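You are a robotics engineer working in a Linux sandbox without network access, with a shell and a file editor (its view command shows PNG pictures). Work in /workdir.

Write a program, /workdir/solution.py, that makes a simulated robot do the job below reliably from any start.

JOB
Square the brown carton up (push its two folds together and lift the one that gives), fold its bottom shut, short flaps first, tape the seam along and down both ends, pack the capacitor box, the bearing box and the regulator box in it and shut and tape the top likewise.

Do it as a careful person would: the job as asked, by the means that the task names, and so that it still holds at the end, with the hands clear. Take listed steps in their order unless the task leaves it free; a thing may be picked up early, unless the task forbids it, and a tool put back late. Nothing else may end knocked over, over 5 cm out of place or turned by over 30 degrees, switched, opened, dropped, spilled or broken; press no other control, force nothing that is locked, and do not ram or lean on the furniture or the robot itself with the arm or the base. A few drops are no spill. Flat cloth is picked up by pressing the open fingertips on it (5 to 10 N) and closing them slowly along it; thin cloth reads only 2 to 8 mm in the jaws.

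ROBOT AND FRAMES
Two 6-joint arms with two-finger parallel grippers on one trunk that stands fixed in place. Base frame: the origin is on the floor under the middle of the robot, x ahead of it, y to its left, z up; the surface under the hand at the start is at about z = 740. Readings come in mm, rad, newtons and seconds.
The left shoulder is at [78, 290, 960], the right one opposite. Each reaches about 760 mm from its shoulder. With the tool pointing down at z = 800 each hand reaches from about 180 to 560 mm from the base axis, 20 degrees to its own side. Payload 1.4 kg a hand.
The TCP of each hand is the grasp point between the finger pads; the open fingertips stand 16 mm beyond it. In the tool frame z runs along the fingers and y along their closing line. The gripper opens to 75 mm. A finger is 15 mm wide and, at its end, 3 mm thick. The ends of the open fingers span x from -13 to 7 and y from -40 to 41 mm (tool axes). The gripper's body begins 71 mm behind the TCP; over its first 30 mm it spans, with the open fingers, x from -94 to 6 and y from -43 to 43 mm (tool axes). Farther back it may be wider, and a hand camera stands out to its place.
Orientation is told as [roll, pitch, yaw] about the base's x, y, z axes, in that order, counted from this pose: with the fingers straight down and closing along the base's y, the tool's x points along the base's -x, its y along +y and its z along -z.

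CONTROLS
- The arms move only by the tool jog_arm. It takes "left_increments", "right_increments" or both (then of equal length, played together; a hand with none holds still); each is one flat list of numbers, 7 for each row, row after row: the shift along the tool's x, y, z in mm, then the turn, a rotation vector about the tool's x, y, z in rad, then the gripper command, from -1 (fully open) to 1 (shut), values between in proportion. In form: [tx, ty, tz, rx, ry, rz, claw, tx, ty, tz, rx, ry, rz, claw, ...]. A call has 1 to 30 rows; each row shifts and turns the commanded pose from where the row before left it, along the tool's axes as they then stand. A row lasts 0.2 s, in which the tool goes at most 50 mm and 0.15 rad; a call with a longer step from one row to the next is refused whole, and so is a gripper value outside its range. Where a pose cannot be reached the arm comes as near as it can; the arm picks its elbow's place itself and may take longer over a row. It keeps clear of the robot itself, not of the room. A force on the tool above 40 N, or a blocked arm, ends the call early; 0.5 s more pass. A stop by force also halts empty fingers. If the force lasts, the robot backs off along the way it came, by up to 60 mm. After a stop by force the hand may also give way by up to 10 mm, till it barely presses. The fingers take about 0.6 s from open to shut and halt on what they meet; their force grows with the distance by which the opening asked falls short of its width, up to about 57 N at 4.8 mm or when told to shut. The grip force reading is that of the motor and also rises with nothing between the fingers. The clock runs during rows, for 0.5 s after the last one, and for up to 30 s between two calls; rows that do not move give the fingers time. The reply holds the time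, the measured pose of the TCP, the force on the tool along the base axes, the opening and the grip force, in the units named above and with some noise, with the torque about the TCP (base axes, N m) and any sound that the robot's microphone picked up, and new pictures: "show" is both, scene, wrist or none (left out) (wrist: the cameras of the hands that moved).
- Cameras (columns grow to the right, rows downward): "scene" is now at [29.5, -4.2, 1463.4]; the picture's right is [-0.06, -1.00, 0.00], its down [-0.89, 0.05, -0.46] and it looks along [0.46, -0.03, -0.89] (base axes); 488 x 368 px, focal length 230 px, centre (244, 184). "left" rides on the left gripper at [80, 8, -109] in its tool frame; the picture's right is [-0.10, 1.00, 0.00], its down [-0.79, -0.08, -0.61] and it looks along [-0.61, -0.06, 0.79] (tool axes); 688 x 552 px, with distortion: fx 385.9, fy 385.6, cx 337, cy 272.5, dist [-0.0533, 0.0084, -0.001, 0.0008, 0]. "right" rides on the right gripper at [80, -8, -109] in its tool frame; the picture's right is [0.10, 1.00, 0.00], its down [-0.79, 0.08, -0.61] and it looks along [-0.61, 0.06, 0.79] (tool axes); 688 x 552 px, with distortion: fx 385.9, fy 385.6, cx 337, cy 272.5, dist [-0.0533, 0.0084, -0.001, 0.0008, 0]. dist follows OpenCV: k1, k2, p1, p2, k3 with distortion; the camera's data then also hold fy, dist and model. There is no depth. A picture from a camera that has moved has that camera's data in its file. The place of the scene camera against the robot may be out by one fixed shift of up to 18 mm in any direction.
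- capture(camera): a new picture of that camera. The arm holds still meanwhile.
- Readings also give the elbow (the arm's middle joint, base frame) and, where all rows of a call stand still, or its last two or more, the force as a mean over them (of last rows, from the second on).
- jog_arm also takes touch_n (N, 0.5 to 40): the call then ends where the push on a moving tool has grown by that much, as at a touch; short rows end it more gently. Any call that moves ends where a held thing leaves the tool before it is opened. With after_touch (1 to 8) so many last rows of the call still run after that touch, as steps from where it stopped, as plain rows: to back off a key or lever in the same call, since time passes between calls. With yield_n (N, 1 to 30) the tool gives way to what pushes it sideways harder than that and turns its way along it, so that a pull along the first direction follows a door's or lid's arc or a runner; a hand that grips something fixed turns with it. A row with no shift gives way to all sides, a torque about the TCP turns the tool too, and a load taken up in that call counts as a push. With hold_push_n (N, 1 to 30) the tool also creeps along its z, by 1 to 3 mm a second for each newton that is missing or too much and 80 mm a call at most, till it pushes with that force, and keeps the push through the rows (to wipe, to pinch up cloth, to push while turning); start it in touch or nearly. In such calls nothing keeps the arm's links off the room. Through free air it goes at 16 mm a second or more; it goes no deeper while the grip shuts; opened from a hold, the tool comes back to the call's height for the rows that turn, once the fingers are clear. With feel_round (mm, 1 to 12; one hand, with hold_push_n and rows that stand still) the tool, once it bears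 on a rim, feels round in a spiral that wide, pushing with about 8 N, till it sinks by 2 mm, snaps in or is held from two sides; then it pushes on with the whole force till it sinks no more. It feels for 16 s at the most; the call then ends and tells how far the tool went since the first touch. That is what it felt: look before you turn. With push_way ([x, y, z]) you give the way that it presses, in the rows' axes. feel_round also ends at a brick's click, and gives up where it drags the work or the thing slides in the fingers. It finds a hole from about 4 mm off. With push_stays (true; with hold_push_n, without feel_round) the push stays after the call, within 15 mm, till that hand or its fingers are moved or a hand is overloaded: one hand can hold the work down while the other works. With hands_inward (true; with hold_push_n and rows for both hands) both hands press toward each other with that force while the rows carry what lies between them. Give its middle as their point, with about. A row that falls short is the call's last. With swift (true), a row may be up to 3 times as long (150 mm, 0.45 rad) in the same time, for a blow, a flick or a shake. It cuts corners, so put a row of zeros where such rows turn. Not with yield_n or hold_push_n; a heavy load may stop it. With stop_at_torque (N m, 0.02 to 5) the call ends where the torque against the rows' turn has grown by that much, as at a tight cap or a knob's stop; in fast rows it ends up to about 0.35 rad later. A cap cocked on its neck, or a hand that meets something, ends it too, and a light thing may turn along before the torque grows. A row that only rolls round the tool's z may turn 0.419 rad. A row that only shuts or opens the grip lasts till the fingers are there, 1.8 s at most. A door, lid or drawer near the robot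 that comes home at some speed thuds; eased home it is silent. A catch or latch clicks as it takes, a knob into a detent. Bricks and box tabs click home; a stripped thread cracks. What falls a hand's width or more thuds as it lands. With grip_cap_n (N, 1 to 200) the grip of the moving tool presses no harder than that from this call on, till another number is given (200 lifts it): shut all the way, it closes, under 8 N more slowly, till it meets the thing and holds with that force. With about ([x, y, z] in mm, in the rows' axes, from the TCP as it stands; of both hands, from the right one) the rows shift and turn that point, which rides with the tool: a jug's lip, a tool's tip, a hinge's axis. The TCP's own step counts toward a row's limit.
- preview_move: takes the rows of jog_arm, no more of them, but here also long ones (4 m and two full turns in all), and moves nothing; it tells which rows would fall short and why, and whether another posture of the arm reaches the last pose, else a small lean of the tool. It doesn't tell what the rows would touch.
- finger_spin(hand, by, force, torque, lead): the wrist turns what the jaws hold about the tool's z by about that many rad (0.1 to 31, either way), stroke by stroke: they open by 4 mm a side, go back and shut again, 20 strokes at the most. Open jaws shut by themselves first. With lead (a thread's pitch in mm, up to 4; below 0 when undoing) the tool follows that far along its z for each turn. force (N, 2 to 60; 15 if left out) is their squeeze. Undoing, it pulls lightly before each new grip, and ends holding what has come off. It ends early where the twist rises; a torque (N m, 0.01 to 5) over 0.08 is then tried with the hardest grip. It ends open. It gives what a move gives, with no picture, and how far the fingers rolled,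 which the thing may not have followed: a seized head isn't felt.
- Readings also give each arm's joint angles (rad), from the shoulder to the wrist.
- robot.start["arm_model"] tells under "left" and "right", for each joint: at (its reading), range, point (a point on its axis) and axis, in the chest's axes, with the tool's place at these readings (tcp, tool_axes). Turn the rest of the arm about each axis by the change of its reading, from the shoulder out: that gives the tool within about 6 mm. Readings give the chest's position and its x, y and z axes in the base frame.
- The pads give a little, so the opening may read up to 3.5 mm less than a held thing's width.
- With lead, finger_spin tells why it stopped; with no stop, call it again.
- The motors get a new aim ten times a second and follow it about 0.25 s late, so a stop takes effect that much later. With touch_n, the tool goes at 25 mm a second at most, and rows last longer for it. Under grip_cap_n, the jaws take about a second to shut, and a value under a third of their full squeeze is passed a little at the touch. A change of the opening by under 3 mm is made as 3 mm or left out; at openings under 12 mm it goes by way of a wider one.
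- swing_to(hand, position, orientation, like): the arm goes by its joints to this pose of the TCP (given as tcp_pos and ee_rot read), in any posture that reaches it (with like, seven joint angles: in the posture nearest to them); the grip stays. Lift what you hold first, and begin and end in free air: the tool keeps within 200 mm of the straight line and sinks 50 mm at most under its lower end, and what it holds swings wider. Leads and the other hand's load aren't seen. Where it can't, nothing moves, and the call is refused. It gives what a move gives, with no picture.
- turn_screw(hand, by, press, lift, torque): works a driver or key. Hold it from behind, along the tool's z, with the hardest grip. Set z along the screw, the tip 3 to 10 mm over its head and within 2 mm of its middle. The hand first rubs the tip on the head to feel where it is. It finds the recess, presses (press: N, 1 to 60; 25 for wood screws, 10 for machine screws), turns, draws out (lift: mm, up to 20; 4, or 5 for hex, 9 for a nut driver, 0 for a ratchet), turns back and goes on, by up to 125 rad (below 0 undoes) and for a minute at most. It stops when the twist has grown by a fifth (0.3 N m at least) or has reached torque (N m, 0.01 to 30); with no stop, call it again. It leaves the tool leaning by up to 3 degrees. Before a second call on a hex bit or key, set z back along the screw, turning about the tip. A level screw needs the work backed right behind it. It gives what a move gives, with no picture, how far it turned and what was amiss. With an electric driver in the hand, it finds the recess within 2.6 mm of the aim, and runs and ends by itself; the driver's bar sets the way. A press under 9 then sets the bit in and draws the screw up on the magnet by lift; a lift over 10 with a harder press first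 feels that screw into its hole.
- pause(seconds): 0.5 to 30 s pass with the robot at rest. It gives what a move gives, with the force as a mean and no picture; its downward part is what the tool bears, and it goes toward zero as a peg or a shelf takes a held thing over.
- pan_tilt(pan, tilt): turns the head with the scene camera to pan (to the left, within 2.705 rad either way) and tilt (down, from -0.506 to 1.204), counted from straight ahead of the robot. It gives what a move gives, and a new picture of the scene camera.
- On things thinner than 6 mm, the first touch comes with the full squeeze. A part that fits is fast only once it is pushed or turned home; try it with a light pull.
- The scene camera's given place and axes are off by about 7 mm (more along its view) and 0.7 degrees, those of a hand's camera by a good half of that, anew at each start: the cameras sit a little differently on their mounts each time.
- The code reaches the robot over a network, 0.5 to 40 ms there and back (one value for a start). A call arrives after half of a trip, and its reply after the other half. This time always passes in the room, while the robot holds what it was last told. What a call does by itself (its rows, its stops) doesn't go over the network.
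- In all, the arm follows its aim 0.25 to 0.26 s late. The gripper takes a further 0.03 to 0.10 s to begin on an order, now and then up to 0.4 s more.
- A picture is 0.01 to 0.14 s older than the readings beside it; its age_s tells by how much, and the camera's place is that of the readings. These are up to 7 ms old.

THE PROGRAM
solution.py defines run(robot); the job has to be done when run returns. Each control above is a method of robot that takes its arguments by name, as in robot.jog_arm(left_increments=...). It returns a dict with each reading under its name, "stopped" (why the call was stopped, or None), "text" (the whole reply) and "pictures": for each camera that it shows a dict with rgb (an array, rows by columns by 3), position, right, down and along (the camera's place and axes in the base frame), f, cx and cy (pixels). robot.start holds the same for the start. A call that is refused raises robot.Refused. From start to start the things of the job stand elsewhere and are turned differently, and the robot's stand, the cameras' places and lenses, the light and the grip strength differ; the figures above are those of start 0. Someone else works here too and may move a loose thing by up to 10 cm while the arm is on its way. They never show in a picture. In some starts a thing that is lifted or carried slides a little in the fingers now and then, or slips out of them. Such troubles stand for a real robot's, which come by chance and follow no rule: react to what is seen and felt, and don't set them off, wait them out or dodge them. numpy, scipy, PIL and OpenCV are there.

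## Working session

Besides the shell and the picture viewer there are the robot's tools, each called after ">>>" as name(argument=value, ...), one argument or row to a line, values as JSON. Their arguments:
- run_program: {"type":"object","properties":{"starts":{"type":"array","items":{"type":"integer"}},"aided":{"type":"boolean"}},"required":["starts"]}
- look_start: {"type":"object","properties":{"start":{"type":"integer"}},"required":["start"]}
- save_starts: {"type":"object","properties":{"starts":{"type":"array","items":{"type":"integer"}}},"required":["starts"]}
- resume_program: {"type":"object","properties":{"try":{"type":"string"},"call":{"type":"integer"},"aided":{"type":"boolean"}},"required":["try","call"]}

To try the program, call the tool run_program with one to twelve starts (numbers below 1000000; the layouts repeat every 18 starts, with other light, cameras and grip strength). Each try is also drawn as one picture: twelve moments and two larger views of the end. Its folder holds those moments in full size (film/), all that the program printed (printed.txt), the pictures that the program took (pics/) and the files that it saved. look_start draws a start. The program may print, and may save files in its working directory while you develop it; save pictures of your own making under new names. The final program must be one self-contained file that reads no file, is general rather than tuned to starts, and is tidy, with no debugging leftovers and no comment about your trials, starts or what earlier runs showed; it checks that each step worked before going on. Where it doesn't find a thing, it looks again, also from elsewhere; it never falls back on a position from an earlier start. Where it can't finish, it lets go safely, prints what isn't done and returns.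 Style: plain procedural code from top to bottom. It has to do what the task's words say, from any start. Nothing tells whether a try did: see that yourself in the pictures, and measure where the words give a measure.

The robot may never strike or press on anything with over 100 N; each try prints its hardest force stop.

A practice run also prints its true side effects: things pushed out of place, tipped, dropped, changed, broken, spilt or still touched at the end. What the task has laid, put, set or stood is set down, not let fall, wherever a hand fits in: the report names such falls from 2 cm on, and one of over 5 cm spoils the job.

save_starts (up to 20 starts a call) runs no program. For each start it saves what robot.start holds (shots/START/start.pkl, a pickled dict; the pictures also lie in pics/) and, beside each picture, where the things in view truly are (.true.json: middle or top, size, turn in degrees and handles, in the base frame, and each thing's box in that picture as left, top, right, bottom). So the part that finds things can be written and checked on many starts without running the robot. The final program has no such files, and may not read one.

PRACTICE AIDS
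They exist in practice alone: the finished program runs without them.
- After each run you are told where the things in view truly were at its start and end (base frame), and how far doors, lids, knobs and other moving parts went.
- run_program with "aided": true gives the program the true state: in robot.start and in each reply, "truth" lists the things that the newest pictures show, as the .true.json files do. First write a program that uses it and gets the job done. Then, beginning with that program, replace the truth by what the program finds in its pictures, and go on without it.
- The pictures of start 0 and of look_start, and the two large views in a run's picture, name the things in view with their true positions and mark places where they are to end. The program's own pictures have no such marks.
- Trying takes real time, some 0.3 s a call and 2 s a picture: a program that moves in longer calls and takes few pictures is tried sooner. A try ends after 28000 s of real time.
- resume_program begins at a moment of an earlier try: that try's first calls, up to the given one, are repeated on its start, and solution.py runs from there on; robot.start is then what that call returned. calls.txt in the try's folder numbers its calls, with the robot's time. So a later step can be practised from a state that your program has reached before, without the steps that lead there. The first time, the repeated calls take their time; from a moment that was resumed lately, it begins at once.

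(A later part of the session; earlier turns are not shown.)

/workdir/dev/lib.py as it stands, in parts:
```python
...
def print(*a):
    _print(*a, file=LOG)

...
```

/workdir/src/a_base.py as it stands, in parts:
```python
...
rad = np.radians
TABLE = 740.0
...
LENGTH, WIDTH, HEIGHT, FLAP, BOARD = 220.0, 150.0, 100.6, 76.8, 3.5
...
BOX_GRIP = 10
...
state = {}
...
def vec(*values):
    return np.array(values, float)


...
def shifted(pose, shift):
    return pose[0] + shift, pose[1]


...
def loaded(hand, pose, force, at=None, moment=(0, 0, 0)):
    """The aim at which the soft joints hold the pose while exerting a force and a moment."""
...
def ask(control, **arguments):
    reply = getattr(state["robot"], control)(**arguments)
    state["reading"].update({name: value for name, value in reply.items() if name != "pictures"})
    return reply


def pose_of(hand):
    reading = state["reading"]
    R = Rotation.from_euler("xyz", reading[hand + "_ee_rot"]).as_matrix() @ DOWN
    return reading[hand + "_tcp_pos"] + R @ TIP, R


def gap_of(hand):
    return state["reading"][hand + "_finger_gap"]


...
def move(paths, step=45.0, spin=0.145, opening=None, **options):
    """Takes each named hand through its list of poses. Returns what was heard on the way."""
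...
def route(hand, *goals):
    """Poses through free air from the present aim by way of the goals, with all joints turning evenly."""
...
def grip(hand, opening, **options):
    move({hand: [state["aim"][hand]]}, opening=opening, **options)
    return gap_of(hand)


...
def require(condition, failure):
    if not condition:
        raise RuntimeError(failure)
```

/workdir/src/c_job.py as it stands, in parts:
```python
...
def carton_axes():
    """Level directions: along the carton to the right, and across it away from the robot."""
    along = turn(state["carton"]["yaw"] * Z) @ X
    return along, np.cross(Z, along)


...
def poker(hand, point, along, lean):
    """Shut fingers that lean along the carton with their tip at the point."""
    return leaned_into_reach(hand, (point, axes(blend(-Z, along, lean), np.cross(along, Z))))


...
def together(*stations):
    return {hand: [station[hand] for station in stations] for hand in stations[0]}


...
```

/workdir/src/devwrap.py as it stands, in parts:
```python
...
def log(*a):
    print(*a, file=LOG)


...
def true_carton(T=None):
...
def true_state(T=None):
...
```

View /workdir/pics/s.png

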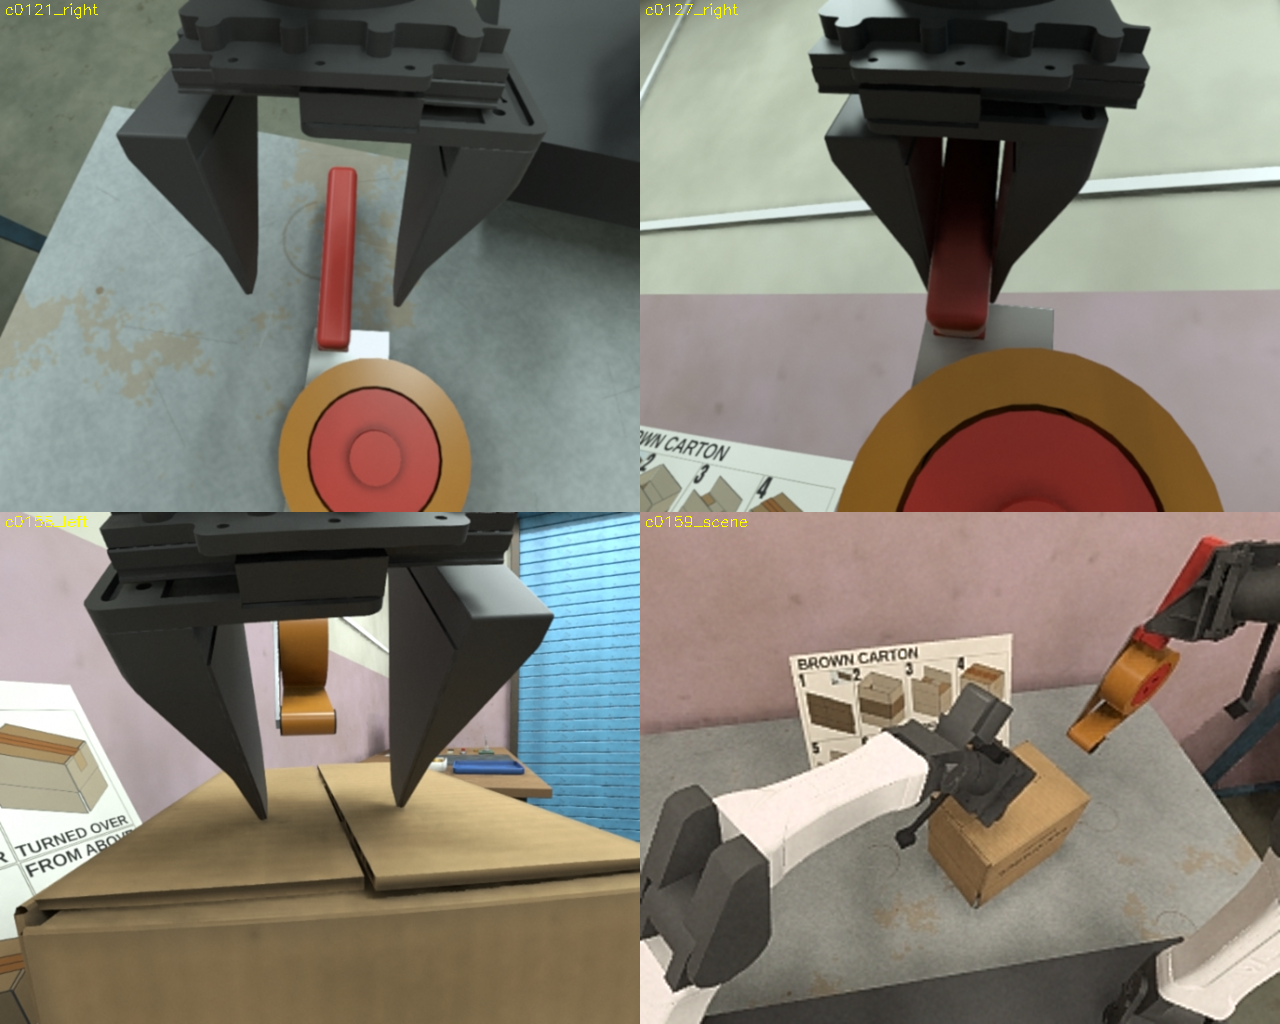

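```bash
cd /workdir/src; ./sub a_base.py <<'E'
def holds(hand):
    return state["opening"][hand] == 0 and gap_of(hand) > 1


===>
=====
    holding = [hand for hand in paths if opening is None and holds(hand)]
===>
        state["holding"] -= set(paths)
=====
        require(all(map(holds, holding)), "what was held slipped out of the fingers")
===>
        lost = {hand for hand in state["holding"] if gap_of(hand) < 1}
        state["holding"] -= lost
        require(not lost, "what was held slipped out of the fingers")
=====
def aside(hand):
===>
def take_hold(hand, thing, width, force=200):
    require(abs(grip(hand, 0, grip_cap_n=force) - width) < min(0.75 * width, 6), f"the {thing} was missed")
    state["holding"].add(hand)


def aside(hand):
E
./sub c_job.py <<'E'
    require(abs(grip("left", 0, grip_cap_n=BOX_GRIP) - span) < 6, f"the {name} was missed")
===>
    take_hold("left", name, span, BOX_GRIP)
=====
    require(1 < grip("right", 0, grip_cap_n=200) < 6, "the flap was missed")
===>
    take_hold("right", "flap", BOARD)
=====
    require(1 < grip(holder, 0, grip_cap_n=200) < 6, "the long flap was missed")
===>
    take_hold(holder, "long flap", BOARD)
=====
    require(1 < grip("left", 0, grip_cap_n=200) < 6, "the long flap was missed")
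===>
    take_hold("left", "long flap", BOARD)
=====
    require(17 < grip("right", 0, grip_cap_n=200) < 28, "the tape gun's handle was missed")
===>
    take_hold("right", "tape gun's handle", 23)
=====
    if not holds("right"):
===>
    if "right" not in state["holding"]:
=====
packed=[])
===>
packed=[], holding=set())
=====
"slipped" not in str(trouble):
===>
not ("slipped" in str(trouble) or "missed" in str(trouble)):
E
sed -n '/^def move/,/^def route/p' a_base.py
cat > /tmp/x.py <<'E'

def trial(ll, rl, h, edge=False):
    state["carton"].update(true_state())
    middle, (along, across) = state["carton"]["at"], carton_axes()
    def P(hand, point, lean):
        return poker(hand, point, along, lean)
    L, Rr = middle - 110 * along, middle + 260 * along
    def st(spare, zl, zr, f, pl=4, pr=0):
        return {"left": loaded("left", P("left", L - spare * along + zl * Z, ll), f * along - pl * Z),
                "right": loaded("right", P("right", Rr + spare * along + zr * Z, rl), -f * along - pr * Z)}
    move({hand: route(hand, pose) for hand, pose in st(18, 25, 25, 0, 0).items()}, opening=0)
    move(together(st(18, -4, -4, 0, 4, 2)), step=20)
    z0 = pose_of("right")[0][2]; zr = z0 - TABLE + h
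    for _ in range(3):
        move(together(st(4, -4, zr, 0)))
        e = z0 + h - pose_of("right")[0][2]
        if abs(e) < 0.7: break
        zr += 0.8 * e
    move(together(st(0, -4, zr, 6)), step=8)
    hh = pose_of("right")[0][2] - z0
    span = np.linalg.norm(pose_of("left")[0] - pose_of("right")[0])
    got = None
    if span > 358:
        for f in (7, 10, 13, 16, 19, 22, 25):
            move(together(st(0, -4, zr + 18, f, 4, f * 0.07)), step=12)
            if true_carton()[2] > rad(2.8):
                got = f; break
    log("ll %d rl %d h %d (%.1f) span %.0f ->" % (ll, rl, h, hh, span), got, "w %.1f" % np.degrees(true_carton()[2]), "tilt %.1f" % np.degrees(true_carton()[1][2, 0]))
    move(together(st(0, -4, zr, 0), st(18, 0, zr, 0, 0), st(18, 40, 80, 0, 0)), step=25)
    if true_carton()[2] > rad(2.05):
        state["carton"].update(true_state())
        p = P("right", state["carton"]["at"] + 150 * along, 0)
        move({"right": [shifted(p, 80 * Z), loaded("right", p, -8 * Z)]}, step=25)
        ask("pause", seconds=1)
        move({"right": [shifted(p, 40 * Z)]})
        log("    flat again %.2f" % np.degrees(true_carton()[2]))


def exp():
    for t in ((10, -25, 2), (10, -25, 5), (10, -25, 7), (10, -25, 9), (10, -25, 11), (25, 0, 0), (18, 0, 0), (25, -25, 7), (10, -15, 8), (10, -15, 10)):
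        trial(*t)
STEPS = (survey, exp)
E
NODRY=1 EXTRA=/tmp/x.py ./mk 99
```

```text
def move(paths, step=45.0, spin=0.145, opening=None, **options):
    """Takes each named hand through its list of poses. Returns what was heard on the way."""
    if opening is not None:
        state["opening"].update(dict.fromkeys(paths, opening))
        state["holding"] -= set(paths)
    rows = cut_into_rows(paths, step, spin)
    heard = ""
    while any(rows.values()):
        reply = ask("jog_arm", **{hand + "_increments": increments(hand, rows[hand][:30]) for hand in rows}, **options)
        heard += " ".join(line for line in reply["text"].split("\n") if "heard" in line)
        trouble = reply["stopped"] or ("out of reach" if "out of reach" in reply["text"] else None)
        for hand in rows:
            state["aim"][hand] = pose_of(hand) if trouble else rows[hand][:30][-1]
        require(not trouble or "left the tool" in trouble, f"a move was stopped ({trouble})")
        lost = {hand for hand in state["holding"] if gap_of(hand) < 1}
        state["holding"] -= lost
        require(not lost, "what was held slipped out of the fingers")
        done = int(re.search(r"row (\d+)", trouble)[1]) - 1 if trouble else 30
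        rows = {hand: poses[done:] for hand, poses in rows.items()}
    return heard


def route(hand, *goals):
```

>>> run_program(
  starts=[17,0],
  aided=true,
)

```text
start 17: the program ran to its end; ended at 45 s after 39 calls; force stops 0; side effects: pk gun is still touched; picture: runs/060_start17/film.png
truly, at the start (base frame, mm): brown carton middle [290.0, -25.0, 742.0], turned -90.0 degrees; capacitor box middle [392.0, 158.0, 758.0], turned -68.0 degrees; brown carton inside top [245.0, -25.0, 818.0], turned -90.0 degrees; bearing box middle [414.0, 297.0, 754.0], turned 44.0 degrees; regulator box middle [501.0, 176.0, 762.0], turned 169.0 degrees; brown carton left wall middle [290.0, 10.0, 748.0], turned to 2.0 degrees (shut 90.0, open 0.0); brown carton front bottom flap middle [201.0, -25.0, 742.0], turned to 0.0 degrees (shut 90.0, open 0.0); brown carton left bottom flap middle [205.0, 10.0, 748.0], turned to 0.0 degrees (shut 90.0, open 0.0); brown carton back wall middle [290.0, -175.0, 751.0], turned to 178.0 degrees (shut 90.0, open 0.0); brown carton back bottom flap middle [201.0, -175.0, 751.0], turned to 0.0 degrees (shut 90.0, open 0.0); brown carton left top flap middle [375.0, 10.0, 748.0], turned to 0.0 degrees (shut 90.0, open 0.0); brown carton front top flap middle [379.0, -25.0, 742.0], turned to 0.0 degrees (shut 90.0, open 0.0); brown carton back top flap middle [379.0, -175.0, 751.0], turned to 0.0 degrees (shut 90.0, open 0.0); carton leaflet middle [669.0, -100.0, 873.0], turned -90.0 degrees; red tape gun middle [304.0, -466.0, 769.0], turned 10.0 degrees
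truly, at the end (base frame, mm): brown carton middle [297.0, -91.0, 742.0], turned -96.0 degrees; capacitor box middle [392.0, 158.0, 758.0], turned -68.0 degrees; brown carton inside top [253.0, -86.0, 818.0], turned -96.0 degrees; bearing box middle [414.0, 297.0, 754.0], turned 44.0 degrees; regulator box middle [501.0, 176.0, 762.0], turned 169.0 degrees; brown carton right wall middle [278.0, -275.0, 744.0], turned to 2.0 degrees (shut 90.0, open 0.0); brown carton left wall middle [301.0, -56.0, 748.0], turned to 2.0 degrees (shut 90.0, open 0.0); red tape gun middle [304.0, -478.0, 772.0], turned 6.0 degrees; brown carton back wall middle [282.0, -240.0, 751.0], turned to 178.0 degrees (shut 90.0, open 0.0); brown carton right bottom flap middle [194.0, -266.0, 744.0], turned to 0.0 degrees (shut 90.0, open 0.0); brown carton left bottom flap middle [216.0, -47.0, 748.0], turned to 0.0 degrees (shut 90.0, open 0.0); brown carton left top flap middle [385.0, -65.0, 748.0], turned to 0.0 degrees (shut 90.0, open 0.0); brown carton back top flap middle [370.0, -249.0, 751.0], turned to 0.0 degrees (shut 90.0, open 0.0); brown carton back bottom flap middle [193.0, -231.0, 751.0], turned to 0.0 degrees (shut 90.0, open 0.0); brown carton front bottom flap middle [209.0, -82.0, 742.0], turned to 0.0 degrees (shut 90.0, open 0.0); brown carton front top flap middle [386.0, -100.0, 742.0], turned to 0.0 degrees (shut 90.0, open 0.0)
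truly, parts that move: brown carton left wall turns from 90 (shut) to 0 (open) degrees: 2 at the start, 2 to 4.9 on the way, 2 at the end; brown carton front bottom flap turns from 90 (shut) to 0 (open) degrees: 0 at the start, 0 to 0 on the way, 0 at the end; brown carton left bottom flap turns from 90 (shut) to 0 (open) degrees: 0 at the start, 0 to 0 on the way, 0 at the end; brown carton back wall turns from 90 (shut) to 0 (open) degrees: 178 at the start, 175.1 to 178 on the way, 178 at the end; brown carton back bottom flap turns from 90 (shut) to 0 (open) degrees: 0 at the start, 0 to 0 on the way, 0 at the end; brown carton left top flap turns from 90 (shut) to 0 (open) degrees: 0 at the start, 0 to 0 on the way, 0 at the end; brown carton front top flap turns from 90 (shut) to 0 (open) degrees: 0 at the start, 0 to 0 on the way, 0 at the end; brown carton back top flap turns from 90 (shut) to 0 (open) degrees: 0 at the start, 0 to 0 on the way, 0 at the end

start 0: the program ran to its end; ended at 84 s after 68 calls; force stops 0; side effects: none; picture: runs/060_start0/film.png
truly, at the start (base frame, mm): brown carton middle [332.0, -89.0, 742.0], turned -85.0 degrees; capacitor box middle [369.0, 84.0, 758.0], turned -72.0 degrees; brown carton inside top [288.0, -93.0, 818.0], turned -85.0 degrees; bearing box middle [536.0, 183.0, 754.0], turned 44.0 degrees; regulator box middle [416.0, 187.0, 762.0], turned 102.0 degrees; brown carton left wall middle [329.0, -54.0, 748.0], turned to 2.0 degrees (shut 90.0, open 0.0); brown carton left bottom flap middle [245.0, -62.0, 748.0], turned to 0.0 degrees (shut 90.0, open 0.0); brown carton front bottom flap middle [244.0, -97.0, 742.0], turned to 0.0 degrees (shut 90.0, open 0.0); brown carton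 back wall middle [346.0, -238.0, 751.0], turned to 178.0 degrees (shut 90.0, open 0.0); brown carton left top flap middle [414.0, -46.0, 748.0], turned to 0.0 degrees (shut 90.0, open 0.0); brown carton back bottom flap middle [257.0, -246.0, 751.0], turned to 0.0 degrees (shut 90.0, open 0.0); brown carton front top flap middle [421.0, -81.0, 742.0], turned to 0.0 degrees (shut 90.0, open 0.0); brown carton back top flap middle [434.0, -230.0, 751.0], turned to 0.0 degrees (shut 90.0, open 0.0); red tape gun middle [426.0, -434.0, 769.0], turned 14.0 degrees; carton leaflet middle [723.0, -225.0, 873.0], turned -96.0 degrees
truly, at the end (base frame, mm): brown carton middle [349.0, -243.0, 742.0], turned -72.0 degrees; capacitor box middle [370.0, 89.0, 758.0], turned -71.0 degrees; brown carton inside top [307.0, -257.0, 819.0], turned -72.0 degrees; bearing box middle [536.0, 183.0, 754.0], turned 44.0 degrees; regulator box middle [416.0, 187.0, 762.0], turned 102.0 degrees; red tape gun middle [460.0, -527.0, 769.0], turned -7.0 degrees; brown carton right wall middle [407.0, -418.0, 744.0], turned to 2.0 degrees (shut 90.0, open 0.0); brown carton left wall middle [338.0, -209.0, 748.0], turned to 2.0 degrees (shut 90.0, open 0.0); brown carton back wall middle [396.0, -385.0, 751.0], turned to 178.0 degrees (shut 90.0, open 0.0); brown carton right bottom flap middle [326.0, -445.0, 744.0], turned to -0.1 degrees (shut 90.0, open 0.0); brown carton left bottom flap middle [257.0, -236.0, 748.0], turned to 0.0 degrees (shut 90.0, open 0.0); brown carton left top flap middle [418.0, -183.0, 748.0], turned to 0.0 degrees (shut 90.0, open 0.0); brown carton back bottom flap middle [312.0, -413.0, 750.0], turned to 0.5 degrees (shut 90.0, open 0.0); brown carton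 back top flap middle [480.0, -357.0, 751.0], turned to 0.0 degrees (shut 90.0, open 0.0); brown carton front bottom flap middle [265.0, -270.0, 742.0], turned to 0.0 degrees (shut 90.0, open 0.0); brown carton front top flap middle [433.0, -215.0, 742.0], turned to 0.0 degrees (shut 90.0, open 0.0)
truly, parts that move: brown carton left wall turns from 90 (shut) to 0 (open) degrees: 2 at the start, 2 to 2 on the way, 2 at the end; brown carton left bottom flap turns from 90 (shut) to 0 (open) degrees: 0 at the start, 0 to 0 on the way, 0 at the end; brown carton front bottom flap turns from 90 (shut) to 0 (open) degrees: 0 at the start, 0 to 0 on the way, 0 at the end; brown carton back wall turns from 90 (shut) to 0 (open) degrees: 178 at the start, 178 to 178 on the way, 178 at the end; brown carton left top flap turns from 90 (shut) to 0 (open) degrees: 0 at the start, 0 to 0 on the way, 0 at the end; brown carton back bottom flap turns from 90 (shut) to 0 (open) degrees: 0 at the start, 0 to 0.5 on the way, 0.5 at the end; brown carton front top flap turns from 90 (shut) to 0 (open) degrees: 0 at the start, 0 to 0 on the way, 0 at the end; brown carton back top flap turns from 90 (shut) to 0 (open) degrees: 0 at the start, 0 to 0 on the way, 0 at the end
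```

```bash
cd /workdir; ./l | cut -c1-200
```

```text
#### 060_start0
  0 == survey t=0 real=0 | w=2  [ 339. -164.  746.] yaw -85
  2 == exp t=3 real=2 | w=2  [ 339. -164.  746.] yaw -85
ll 10 rl -25 h 2 (12.0) span 317 -> None w 2.0 tilt 0.1
ll 10 rl -25 h 5 (13.9) span 321 -> None w 2.0 tilt 0.1
ll 10 rl -25 h 7 (18.6) span 316 -> None w 2.0 tilt 0.1
ll 10 rl -25 h 9 (19.2) span 321 -> None w 2.0 tilt 0.1
ll 10 rl -25 h 11 (23.9) span 326 -> None w 2.0 tilt 0.1
ll 25 rl 0 h 0 (0.6) span 322 -> None w 2.0 tilt 0.1
ll 18 rl 0 h 0 (2.3) span 322 -> None w 2.0 tilt 0.1
ll 25 rl -25 h 7 (19.3) span 324 -> None w 2.0 tilt -0.3
ll 10 rl -15 h 8 (17.1) span 315 -> None w 2.0 tilt 0.0
ll 10 rl -15 h 10 (17.3) span 314 -> None w 2.0 tilt 0.1
  68 == end t=84 real=55 | w=2  [ 372. -314.  746.] yaw -72
#### 060_start17
  0 == survey t=0 real=0 | w=2  [ 290. -100.  746.] yaw -90
  2 == exp t=3 real=2 | w=2  [ 290. -100.  746.] yaw -90
ll 10 rl -25 h 2 (7.6) span 359 -> 16 w 4.9 tilt 1.4
ll 10 rl -25 h 5 (9.9) span 360 -> None w 2.0 tilt 0.1
ll 10 rl -25 h 7 (16.2) span 326 -> None w 2.0 tilt 0.1
ll 10 rl -25 h 9 (17.6) span 324 -> None w 2.0 tilt 0.1
  ## 39 ["right hand out of reach, approached as far as the arm can: row 2 (row 2: the arm would meet the robot's body; short by 6.0 mm and 0.0 rad)"]
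  39 !! exp a move was stopped (out of reach) | w=2  [ 289. -166.  746.] yaw -96
require:272 < move:218 < trial:1063 < exp:1092 < attempt:890 RuntimeError('a move was stopped (out of reach)')
  39 failed | w=2  [ 289. -166.  746.] yaw -96
```

```bash
cd /workdir/src; cat > /tmp/x.py <<'E'

def trial(ll, gl, rl, gr):
    state["carton"].update(true_state())
    middle, (along, across) = state["carton"]["at"], carton_axes()
    def st(spare, zl, zr, f, pl=4, pr=4):
        L, Rr = middle - 110 * along, middle + 260 * along
        return {"left": loaded("left", poker("left", L - (spare + gl / 2) * along + zl * Z, along, ll), f * along - pl * Z),
                "right": loaded("right", poker("right", Rr + (spare + gr / 2) * along + zr * Z, along, rl), -f * along - pr * Z)}
    state["opening"].update(left=gl, right=gr)
    move({hand: route(hand, pose) for hand, pose in st(16, 30, 30, 0, 0, 0).items()})
    move(together(st(16, -3, 0, 0)), step=20)
    a = st(0, -3, 0, 6)
    middle, along = vec(400, -90, TABLE), -Y
    move(together(a, a, st(0, -3, 0, 6)), step=10)
    span = np.linalg.norm(pose_of("left")[0] - pose_of("right")[0]) - (gl + gr) / 2
    got = None
    if span > 355:
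        for f in (6, 9, 12, 15, 18, 21, 24):
            move(together(st(0, -3, 22, f, 4, f * 0.05)), step=12)
            if true_carton()[2] > rad(2.8):
                got = f; break
    log("ll %d gl %.0f rl %d gr %.0f span %.0f ->" % (ll, gap_of("left"), rl, gap_of("right"), span), got, "w %.1f" % np.degrees(true_carton()[2]), "tilt %.1f" % np.degrees(true_carton()[1][2, 0]))
    move(together(st(0, -3, 0, 0), st(18, 0, 5, 0, 0, 0), st(18, 40, 60, 0, 0, 0)), step=25)
    if true_carton()[2] > rad(2.05):
        state["carton"].update(true_state())
        p = poker("right", state["carton"]["at"] + 150 * along, along, 0)
        move({"right": [shifted(p, 80 * Z), loaded("right", p, -8 * Z)]}, step=25)
        ask("pause", seconds=1)
        move({"right": [shifted(p, 40 * Z)]})
        log("    flat again %.2f" % np.degrees(true_carton()[2]))


def exp():
    for t in ((10, 0, -25, 6), (10, 0, -25, 12), (10, 0, -25, 15), (10, 0, -25, 18), (10, 0, -25, 22), (25, 0, -25, 15), (32, 0, -25, 15), (25, 0, 0, 0), (32, 0, 0, 0)):
        trial(*t)
STEPS = (survey, exp)
E
NODRY=1 EXTRA=/tmp/x.py ./mk 99; python3 - <<'E'
import json,glob
for k in range(18):
    T={}
    for f in glob.glob(f'/workdir/shots/{k}/**/*.true.json',recursive=True):
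        d=json.load(open(f))
        for t in (d if isinstance(d,list) else d.get('things',[])): T[t['name']]=t
    print(k,[(n[:3],[round(v) for v in T[n]['centre'][:2]],round(T[n]['yaw'])) for n in ('brown carton','red tape gun','capacitor box','bearing box','regulator box') if n in T])
E
```

```text
0 [('bro', [332, -89], -85), ('red', [426, -434], 14), ('cap', [369, 84], -72), ('bea', [536, 183], 44), ('reg', [416, 187], 102)]
1 [('bro', [445, -152], -88), ('red', [467, -522], 9), ('cap', [353, 257], 151), ('bea', [486, 185], -122), ('reg', [378, 42], 155)]
2 [('bro', [472, -201], -88), ('cap', [511, -22], 82), ('bea', [266, 55], 83), ('reg', [365, -45], -175)]
3 [('cap', [516, -5], 11), ('bea', [303, -87], 14), ('reg', [454, 195], -26)]
4 [('bro', [440, -175], -90), ('cap', [302, -25], -4), ('bea', [430, 42], 141), ('reg', [361, 126], -96)]
5 [('bro', [459, -12], -102), ('cap', [323, 314], -18), ('bea', [310, 151], 96), ('reg', [514, 247], 131)]
6 [('bro', [375, -150], -81), ('cap', [348, 160], -73), ('bea', [414, 45], 22), ('reg', [502, 148], 177)]
7 [('bro', [340, -215], -99), ('red', [354, -616], 10), ('cap', [398, 137], -139), ('bea', [274, 27], -76), ('reg', [506, 126], 81)]
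8 [('bro', [539, -193], -103), ('cap', [351, -29], 142), ('bea', [372, 69], 58), ('reg', [543, 102], -100)]
9 [('bro', [476, -199], -76), ('red', [365, -667], 16), ('cap', [268, -6], -163), ('bea', [277, -84], -130), ('reg', [531, 12], -88)]
10 [('bro', [290, -125], -90), ('red', [304, -566], 10), ('cap', [424, 26], -12), ('bea', [283, 155], -90), ('reg', [427, 170], -36)]
11 [('bro', [340, -143], -88), ('red', [367, -548], 3), ('cap', [232, 101], -39), ('bea', [504, 117], 130), ('reg', [437, 233], -48)]
12 [('bro', [437, -228], -83), ('cap', [405, -35], -55), ('bea', [550, -30], -40), ('reg', [605, 68], -153)]
13 [('bro', [468, -87], -102), ('cap', [257, 167], -68), ('bea', [605, 115], -73), ('reg', [409, 190], 120)]
14 [('bro', [417, -188], -61), ('red', [466, -621], 2), ('cap', [414, 105], -90), ('bea', [513, 166], 126), ('reg', [618, -21], -139)]
15 [('bro', [350, 5], -85), ('cap', [532, 264], 0), ('bea', [614, 100], 90), ('reg', [438, 223], 109)]
16 [('bro', [375, -67], -87), ('red', [374, -470], 10), ('cap', [365, 196], -130), ('bea', [471, 190], 100), ('reg', [423, 92], 172)]
17 [('bro', [290, -25], -90), ('red', [304, -466], 10), ('cap', [392, 158], -68), ('bea', [414, 297], 44), ('reg', [501, 176], 169)]
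```

>>> run_program(
  starts=[17,13],
  aided=true,
)

```text
start 17: the program ran to its end; ended at 76 s after 55 calls; force stops 1, the hardest at 40 N; side effects: spares back is still touched; picture: runs/061_start17/film.png
truly, at the start (base frame, mm): brown carton middle [290.0, -25.0, 742.0], turned -90.0 degrees; capacitor box middle [392.0, 158.0, 758.0], turned -68.0 degrees; brown carton inside top [245.0, -25.0, 818.0], turned -90.0 degrees; bearing box middle [414.0, 297.0, 754.0], turned 44.0 degrees; regulator box middle [501.0, 176.0, 762.0], turned 169.0 degrees; brown carton left wall middle [290.0, 10.0, 748.0], turned to 2.0 degrees (shut 90.0, open 0.0); brown carton front bottom flap middle [201.0, -25.0, 742.0], turned to 0.0 degrees (shut 90.0, open 0.0); brown carton left bottom flap middle [205.0, 10.0, 748.0], turned to 0.0 degrees (shut 90.0, open 0.0); brown carton back wall middle [290.0, -175.0, 751.0], turned to 178.0 degrees (shut 90.0, open 0.0); brown carton back bottom flap middle [201.0, -175.0, 751.0], turned to 0.0 degrees (shut 90.0, open 0.0); brown carton left top flap middle [375.0, 10.0, 748.0], turned to 0.0 degrees (shut 90.0, open 0.0); brown carton front top flap middle [379.0, -25.0, 742.0], turned to 0.0 degrees (shut 90.0, open 0.0); brown carton back top flap middle [379.0, -175.0, 751.0], turned to 0.0 degrees (shut 90.0, open 0.0); carton leaflet middle [669.0, -100.0, 873.0], turned -90.0 degrees; red tape gun middle [304.0, -466.0, 769.0], turned 10.0 degrees
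truly, at the end (base frame, mm): brown carton middle [425.0, -164.0, 745.0], turned -104.0 degrees; capacitor box middle [423.0, 217.0, 758.0], turned -70.0 degrees; brown carton inside top [381.0, -155.0, 821.0], turned -104.0 degrees; bearing box middle [414.0, 297.0, 754.0], turned 44.0 degrees; regulator box middle [501.0, 176.0, 762.0], turned 169.0 degrees; brown carton right wall middle [381.0, -344.0, 742.0], turned to 2.0 degrees (shut 90.0, open 0.0); brown carton left wall middle [433.0, -130.0, 752.0], turned to 2.0 degrees (shut 90.0, open 0.0); brown carton back wall middle [389.0, -310.0, 750.0], turned to 178.0 degrees (shut 90.0, open 0.0); brown carton right top flap middle [463.0, -364.0, 742.0], turned to 0.0 degrees (shut 90.0, open 0.0); brown carton right bottom flap middle [298.0, -323.0, 742.0], turned to 0.0 degrees (shut 90.0, open 0.0); red tape gun middle [266.0, -516.0, 769.0], turned 0.0 degrees; brown carton left bottom flap middle [351.0, -110.0, 752.0], turned to 0.0 degrees (shut 90.0, open 0.0); brown carton left top flap middle [516.0, -151.0, 752.0], turned to 0.1 degrees (shut 90.0, open 0.0); brown carton back top flap middle [475.0, -331.0, 750.0], turned to 0.1 degrees (shut 90.0, open 0.0); brown carton back bottom flap middle [303.0, -288.0, 750.0], turned to 0.1 degrees (shut 90.0, open 0.0); brown carton front bottom flap middle [339.0, -143.0, 745.0], turned to 0.2 degrees (shut 90.0, open 0.0)
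truly, parts that move: brown carton left wall turns from 90 (shut) to 0 (open) degrees: 2 at the start, 2 to 9.6 on the way, 2 at the end; brown carton front bottom flap turns from 90 (shut) to 0 (open) degrees: 0 at the start, 0 to 0.2 on the way, 0.2 at the end; brown carton left bottom flap turns from 90 (shut) to 0 (open) degrees: 0 at the start, 0 to 0 on the way, 0 at the end; brown carton back wall turns from 90 (shut) to 0 (open) degrees: 178 at the start, 170.4 to 178 on the way, 178 at the end; brown carton back bottom flap turns from 90 (shut) to 0 (open) degrees: 0 at the start, 0 to 0.1 on the way, 0.1 at the end; brown carton left top flap turns from 90 (shut) to 0 (open) degrees: 0 at the start, 0 to 0.1 on the way, 0.1 at the end; brown carton front top flap turns from 90 (shut) to 0 (open) degrees: 0 at the start, 0 to 0.1 on the way, -0 at the end; brown carton back top flap turns from 90 (shut) to 0 (open) degrees: 0 at the start, 0 to 0.1 on the way, 0.1 at the end

start 13: the program ran to its end; ended at 121 s after 88 calls; force stops 0; side effects: none; picture: runs/061_start13/film.png
truly, at the start (base frame, mm): brown carton middle [468.0, -87.0, 742.0], turned -102.0 degrees; capacitor box middle [257.0, 167.0, 758.0], turned -68.0 degrees; brown carton inside top [425.0, -78.0, 818.0], turned -102.0 degrees; bearing box middle [605.0, 115.0, 754.0], turned -73.0 degrees; regulator box middle [409.0, 190.0, 762.0], turned 120.0 degrees; brown carton front bottom flap middle [381.0, -69.0, 742.0], turned to 0.0 degrees (shut 90.0, open 0.0); brown carton back bottom flap middle [350.0, -215.0, 751.0], turned to 0.0 degrees (shut 90.0, open 0.0); brown carton left bottom flap middle [392.0, -35.0, 748.0], turned to 0.0 degrees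 (shut 90.0, open 0.0); brown carton back wall middle [437.0, -234.0, 751.0], turned to 178.0 degrees (shut 90.0, open 0.0); brown carton left wall middle [475.0, -53.0, 748.0], turned to 2.0 degrees (shut 90.0, open 0.0); brown carton front top flap middle [555.0, -106.0, 742.0], turned to 0.0 degrees (shut 90.0, open 0.0); brown carton back top flap middle [524.0, -252.0, 751.0], turned to 0.0 degrees (shut 90.0, open 0.0); brown carton left top flap middle [559.0, -70.0, 748.0], turned to 0.0 degrees (shut 90.0, open 0.0)
truly, at the end (base frame, mm): brown carton middle [402.0, -90.0, 742.0], turned -91.0 degrees; capacitor box middle [257.0, 167.0, 758.0], turned -68.0 degrees; brown carton inside top [358.0, -89.0, 818.0], turned -91.0 degrees; bearing box middle [605.0, 115.0, 754.0], turned -73.0 degrees; regulator box middle [409.0, 190.0, 762.0], turned 120.0 degrees; brown carton right wall middle [398.0, -275.0, 744.0], turned to 2.0 degrees (shut 90.0, open 0.0); brown carton left wall middle [403.0, -55.0, 748.0], turned to 2.0 degrees (shut 90.0, open 0.0); brown carton left bottom flap middle [318.0, -53.0, 748.0], turned to 0.0 degrees (shut 90.0, open 0.0); brown carton back wall middle [399.0, -240.0, 751.0], turned to 178.0 degrees (shut 90.0, open 0.0); brown carton right bottom flap middle [313.0, -273.0, 744.0], turned to 0.0 degrees (shut 90.0, open 0.0); brown carton left top flap middle [488.0, -57.0, 748.0], turned to 0.0 degrees (shut 90.0, open 0.0); brown carton back top flap middle [487.0, -242.0, 751.0], turned to 0.0 degrees (shut 90.0, open 0.0); brown carton front bottom flap middle [313.0, -88.0, 742.0], turned to 0.2 degrees (shut 90.0, open 0.0); brown carton back bottom flap middle [310.0, -238.0, 751.0], turned to 0.0 degrees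 (shut 90.0, open 0.0); brown carton front top flap middle [491.0, -92.0, 742.0], turned to 0.1 degrees (shut 90.0, open 0.0); red tape gun middle [404.0, -575.0, 769.0], turned 9.0 degrees
truly, parts that move: brown carton front bottom flap turns from 90 (shut) to 0 (open) degrees: 0 at the start, 0 to 0.2 on the way, 0.2 at the end; brown carton back bottom flap turns from 90 (shut) to 0 (open) degrees: 0 at the start, 0 to 0 on the way, 0 at the end; brown carton left bottom flap turns from 90 (shut) to 0 (open) degrees: 0 at the start, 0 to 0 on the way, 0 at the end; brown carton back wall turns from 90 (shut) to 0 (open) degrees: 178 at the start, 170.2 to 178 on the way, 178 at the end; brown carton left wall turns from 90 (shut) to 0 (open) degrees: 2 at the start, 2 to 9.8 on the way, 2 at the end; brown carton front top flap turns from 90 (shut) to 0 (open) degrees: 0 at the start, 0 to 0.1 on the way, 0.1 at the end; brown carton back top flap turns from 90 (shut) to 0 (open) degrees: 0 at the start, 0 to 0 on the way, 0 at the end; brown carton left top flap turns from 90 (shut) to 0 (open) degrees: 0 at the start, 0 to 0 on the way, 0 at the end
```

```bash
cd /workdir; ./l | cut -c1-200
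```

```text
#### 061_start13
  0 == survey t=0 real=0 | w=2  [ 452. -160.  746.] yaw -102
  2 == exp t=3 real=2 | w=2  [ 452. -161.  746.] yaw -102
ll 10 gl 0 rl -25 gr 4 span 359 -> None w 2.1 tilt 3.3
ll 10 gl 0 rl -25 gr 10 span 359 -> 15 w 8.2 tilt 0.0
ll 10 gl 0 rl -25 gr 14 span 359 -> 15 w 3.4 tilt 2.5
ll 10 gl 0 rl -25 gr 16 span 359 -> 18 w 3.5 tilt 2.3
ll 10 gl 0 rl -25 gr 22 span 358 -> None w 2.0 tilt 0.1
ll 25 gl 0 rl -25 gr 13 span 361 -> 24 w 7.1 tilt -1.1
ll 32 gl 0 rl -25 gr 14 span 361 -> 12 w 4.5 tilt 0.9
ll 25 gl 0 rl 0 gr 0 span 362 -> 24 w 9.8 tilt 0.0
ll 32 gl 0 rl 0 gr 0 span 363 -> 21 w 8.9 tilt 0.1
  88 == end t=121 real=103 | w=2  [ 400. -165.  746.] yaw -91
#### 061_start17
  0 == survey t=0 real=0 | w=2  [ 290. -100.  746.] yaw -90
  2 == exp t=3 real=2 | w=2  [ 290. -100.  746.] yaw -90
ll 10 gl 0 rl -25 gr 4 span 361 -> None w 2.1 tilt 3.3
ll 10 gl 0 rl -25 gr 11 span 360 -> 18 w 9.0 tilt -0.1
ll 10 gl 0 rl -25 gr 14 span 360 -> 18 w 9.6 tilt 0.1
ll 10 gl 0 rl -25 gr 16 span 360 -> 21 w 9.5 tilt -0.1
ll 10 gl 0 rl -25 gr 22 span 357 -> None w 2.0 tilt 0.1
  ## 55 ['stopped in row 7 (left hand): the force on the tool passed its limit at 40 N (the readings are from after the stop); the commanded pose is now the measured one']
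  55 !! exp a move was stopped (stopped in row 7 (left hand): the force on the tool passed its limit at 40 N (the readings are from after the stop); the commanded pose is now the measured one) | w=2  
require:272 < move:218 < trial:1065 < exp:1086 < attempt:890 RuntimeError('a move was stopped (stopped in row 7 (left hand): the force on the tool passed its limit at 40 N (the readings are from after
  55 failed | w=2  [ 407. -237.  747.] yaw -104
```

```bash
cd /workdir/src; ./rel 059.8 77-86; echo; ./rel 059.17 74-84; echo; ./rel 059.8 109-118; echo; ./rel 059.17 97-106
```

```text
77 l [293. -52. 972.] rel [ -70. -105.  -71.] F [ 1. -0.  2.] r [ 335. -358. 1000.] rel [ 236. -133.  -37.] F [2. 0. 1.] [ 366. -121.  866.] w=71
78 l [293. -52. 971.] rel [ -70. -105.  -69.] F [-0. -0.  0.] r [ 335. -358. 1000.] rel [ 236. -132.  -29.] F [2. 0. 1.] [ 365. -122.  868.] w=71
79 l [295.  16. 971.] rel [ -72. -103.  -70.] F [-1. -1.  4.] r [ 335. -358. 1000.] rel [ 302. -123.  -20.] F [ 2. -1.  1.] [366. -59. 871.] w=71
80 l [295.  16. 971.] rel [ -71. -103.  -70.] F [ 0. -2.  5.] r [ 350. -229.  986.] rel [ 173. -112.   -8.] F [-1.  0. -0.] [366. -59. 871.] w=71
81 l [295.  16. 971.] rel [ -45. -103.  -74.] F [ 0. -1.  4.] r [ 350. -148.  974.] rel [ 118. -102.  -14.] F [ 3. -1.  1.] [371. -32. 871.] w=92
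82 l [295.  17. 971.] rel [ -24. -104.  -71.] F [-1. -1.  6.] r [ 353. -127.  976.] rel [ 119. -103.   -9.] F [-0. -4. -0.] [368. -11. 870.] w=108
83 l [294.  18. 971.] rel [ -14. -104.  -66.] F [-1.  1.  4.] r [ 355. -119.  972.] rel [121. -99.  -1.] F [ 0. -5.  1.] [362.  -1. 870.] w=116
84 l [293.  18. 971.] rel [  -7. -104.  -65.] F [0. 1. 6.] r [ 358. -112.  969.] rel [121. -99.   4.] F [ 1. -4.  1.] [359.   7. 868.] w=122
85 l [293.  18. 971.] rel [  -5. -104.  -64.] F [0. 0. 7.] r [ 362. -107.  965.] rel [117. -95.  10.] F [ 3. -6.  3.] [358.   9. 868.] w=124
86 l [293.  19. 971.] rel [  -0. -104.  -63.] F [-1.  2.  6.] r [ 362. -101.  963.] rel [117. -95.  10.] F [ 1. -6.  4.] [357.  15. 867.] w=127

74 l [295. -47. 971.] rel [ -69. -105.  -70.] F [ 2. -1.  2.] r [ 333. -362.  998.] rel [ 244. -132.  -21.] F [2. 1. 1.] [ 363. -119.  866.] w=72
75 l [295. -47. 971.] rel [ -69. -104.  -71.] F [1. 1. 1.] r [ 333. -362.  998.] rel [ 244. -132.  -21.] F [2. 0. 1.] [ 363. -119.  867.] w=72
76 l [297.  21. 968.] rel [ -77. -101.  -68.] F [ 2. -2.  4.] r [ 333. -362.  998.] rel [ 305. -125.  -28.] F [0. 0. 1.] [364. -59. 868.] w=68
77 l [297.  21. 968.] rel [ -77. -101.  -68.] F [ 1. -2.  5.] r [ 347. -232.  984.] rel [ 176. -112.  -15.] F [-4.  1. -2.] [364. -59. 868.] w=68
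78 l [298.  21. 968.] rel [ -61. -101.  -73.] F [ 0. -2.  5.] r [ 348. -152.  972.] rel [ 111. -102.  -20.] F [ 1. -2.  0.] [369. -43. 868.] w=80
79 l [297.  20. 969.] rel [ -49. -101.  -74.] F [-0.  0.  4.] r [ 350. -130.  973.] rel [ 101. -103.  -20.] F [ 2. -4.  1.] [370. -31. 868.] w=89
80 l [297.  21. 969.] rel [ -49. -101.  -74.] F [1. 0. 5.] r [ 348. -121.  970.] rel [  92. -100.  -22.] F [-1. -4.  0.] [371. -31. 868.] w=89
81 l [298.  21. 968.] rel [ -49. -101.  -73.] F [-0.  1.  6.] r [ 349. -111.  967.] rel [ 83. -97. -22.] F [-2. -6.  1.] [371. -30. 868.] w=89
82 l [297.  20. 968.] rel [ -47. -101.  -74.] F [-0.  2.  5.] r [ 348. -101.  961.] rel [ 74. -91. -23.] F [-1. -4.  1.] [371. -29. 868.] w=90
83 l [297.  20. 968.] rel [ -47. -101.  -75.] F [-0.  2.  5.] r [347. -91. 954.] rel [ 65. -85. -25.] F [ 0. -5.  2.] [372. -28. 868.] w=90
84 l [297.  20. 968.] rel [ -47. -101.  -75.] F [1. 2. 4.] r [347. -84. 944.] rel [ 57. -75. -25.] F [-1. -4.  3.] [372. -28. 868.] w=90

109 l [332. 300. 999.] rel [-317. -132.  -45.] F [ 2. -0.  1.] r [290. -65. 972.] rel [  49. -106.  -75.] F [ 1. -1.  0.] [366. -19. 866.] w=95
110 l [332. 300. 999.] rel [-321. -132.  -48.] F [ 2. -0.  0.] r [290. -64. 971.] rel [  44. -105.  -81.] F [ 1. -0.  0.] [373. -23. 867.] w=91
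111 l [332. 300. 999.] rel [-318. -132.  -45.] F [ 1. -0.  1.] r [294. -63. 970.] rel [  45. -104.  -81.] F [1. 1. 5.] [376. -19. 867.] w=91
112 l [348. 192. 986.] rel [-211. -119.  -28.] F [-1. -1.  1.] r [294. -63. 970.] rel [  45. -104.  -81.] F [-1.  0.  5.] [376. -19. 867.] w=91
113 l [346. 106. 979.] rel [-124. -112.  -30.] F [-2.  1.  1.] r [294. -63. 970.] rel [  45. -104.  -81.] F [-1. -1.  3.] [376. -19. 867.] w=91
114 l [345.  88. 976.] rel [-121. -109.  -30.] F [-2.  3. -0.] r [294. -63. 971.] rel [  29. -104.  -80.] F [-3. -1.  4.] [374. -34. 867.] w=79
115 l [348.  76. 973.] rel [-127. -106.  -21.] F [-2.  4. -1.] r [294. -62. 971.] rel [  11. -104.  -75.] F [-3. -2.  6.] [368. -52. 867.] w=64
116 l [355.  70. 968.] rel [-127. -102.  -10.] F [3. 6. 4.] r [294. -62. 971.] rel [   6. -104.  -72.] F [-2. -1.  5.] [366. -56. 866.] w=60
117 l [355.  70. 967.] rel [-126. -101.  -10.] F [ 1. 10.  5.] r [293. -62. 971.] rel [   5. -104.  -73.] F [-1. -4.  5.] [366. -57. 866.] w=60
118 l [356.  67. 966.] rel [-125. -100.   -9.] F [ 1. 10.  4.] r [293. -62. 971.] rel [   4. -105.  -73.] F [-3. -4.  6.] [366. -58. 866.] w=59

97 l [ 333.  298. 1001.] rel [-330. -134.  -42.] F [ 0. -1.  0.] r [291. -72. 968.] rel [  41. -102.  -75.] F [ 1. -0.  2.] [367. -33. 866.] w=87
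98 l [ 333.  298. 1001.] rel [-330. -134.  -46.] F [0. 0. 0.] r [292. -73. 968.] rel [  41. -101.  -73.] F [ 0. -0.  0.] [366. -34. 866.] w=87
99 l [ 333.  298. 1001.] rel [-327. -134.  -47.] F [ 1. -1.  0.] r [294. -69. 967.] rel [  41. -101.  -73.] F [-2. -4.  4.] [368. -30. 866.] w=87
100 l [348. 191. 986.] rel [-220. -119.  -28.] F [-3.  0. -1.] r [293. -69. 967.] rel [  41. -101.  -73.] F [-1. -3.  6.] [368. -30. 866.] w=87
101 l [349. 105. 978.] rel [-135. -111.  -24.] F [ 0.  1. -0.] r [293. -69. 967.] rel [  41. -101.  -73.] F [ 0. -3.  6.] [368. -30. 866.] w=87
102 l [348.  83. 979.] rel [-111. -113.  -25.] F [2. 2. 0.] r [294. -68. 967.] rel [  42. -101.  -73.] F [-2. -3.  6.] [369. -29. 866.] w=87
103 l [347.  73. 971.] rel [-102. -104.  -26.] F [-1.  5. -0.] r [294. -68. 967.] rel [  42. -101.  -73.] F [-2. -4.  5.] [369. -29. 866.] w=87
104 l [346.  65. 968.] rel [ -93. -101.  -26.] F [-2.  5.  1.] r [294. -68. 968.] rel [  41. -101.  -73.] F [-0. -5.  5.] [369. -29. 866.] w=87
105 l [346.  54. 965.] rel [-82. -98. -25.] F [-1.  4.  2.] r [294. -68. 967.] rel [  41. -101.  -73.] F [-1. -6.  6.] [369. -29. 866.] w=87
106 l [344.  42. 957.] rel [-70. -91. -28.] F [-1.  4.  3.] r [294. -68. 967.] rel [  41. -101.  -74.] F [-2. -5.  6.] [369. -29. 866.] w=87
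```

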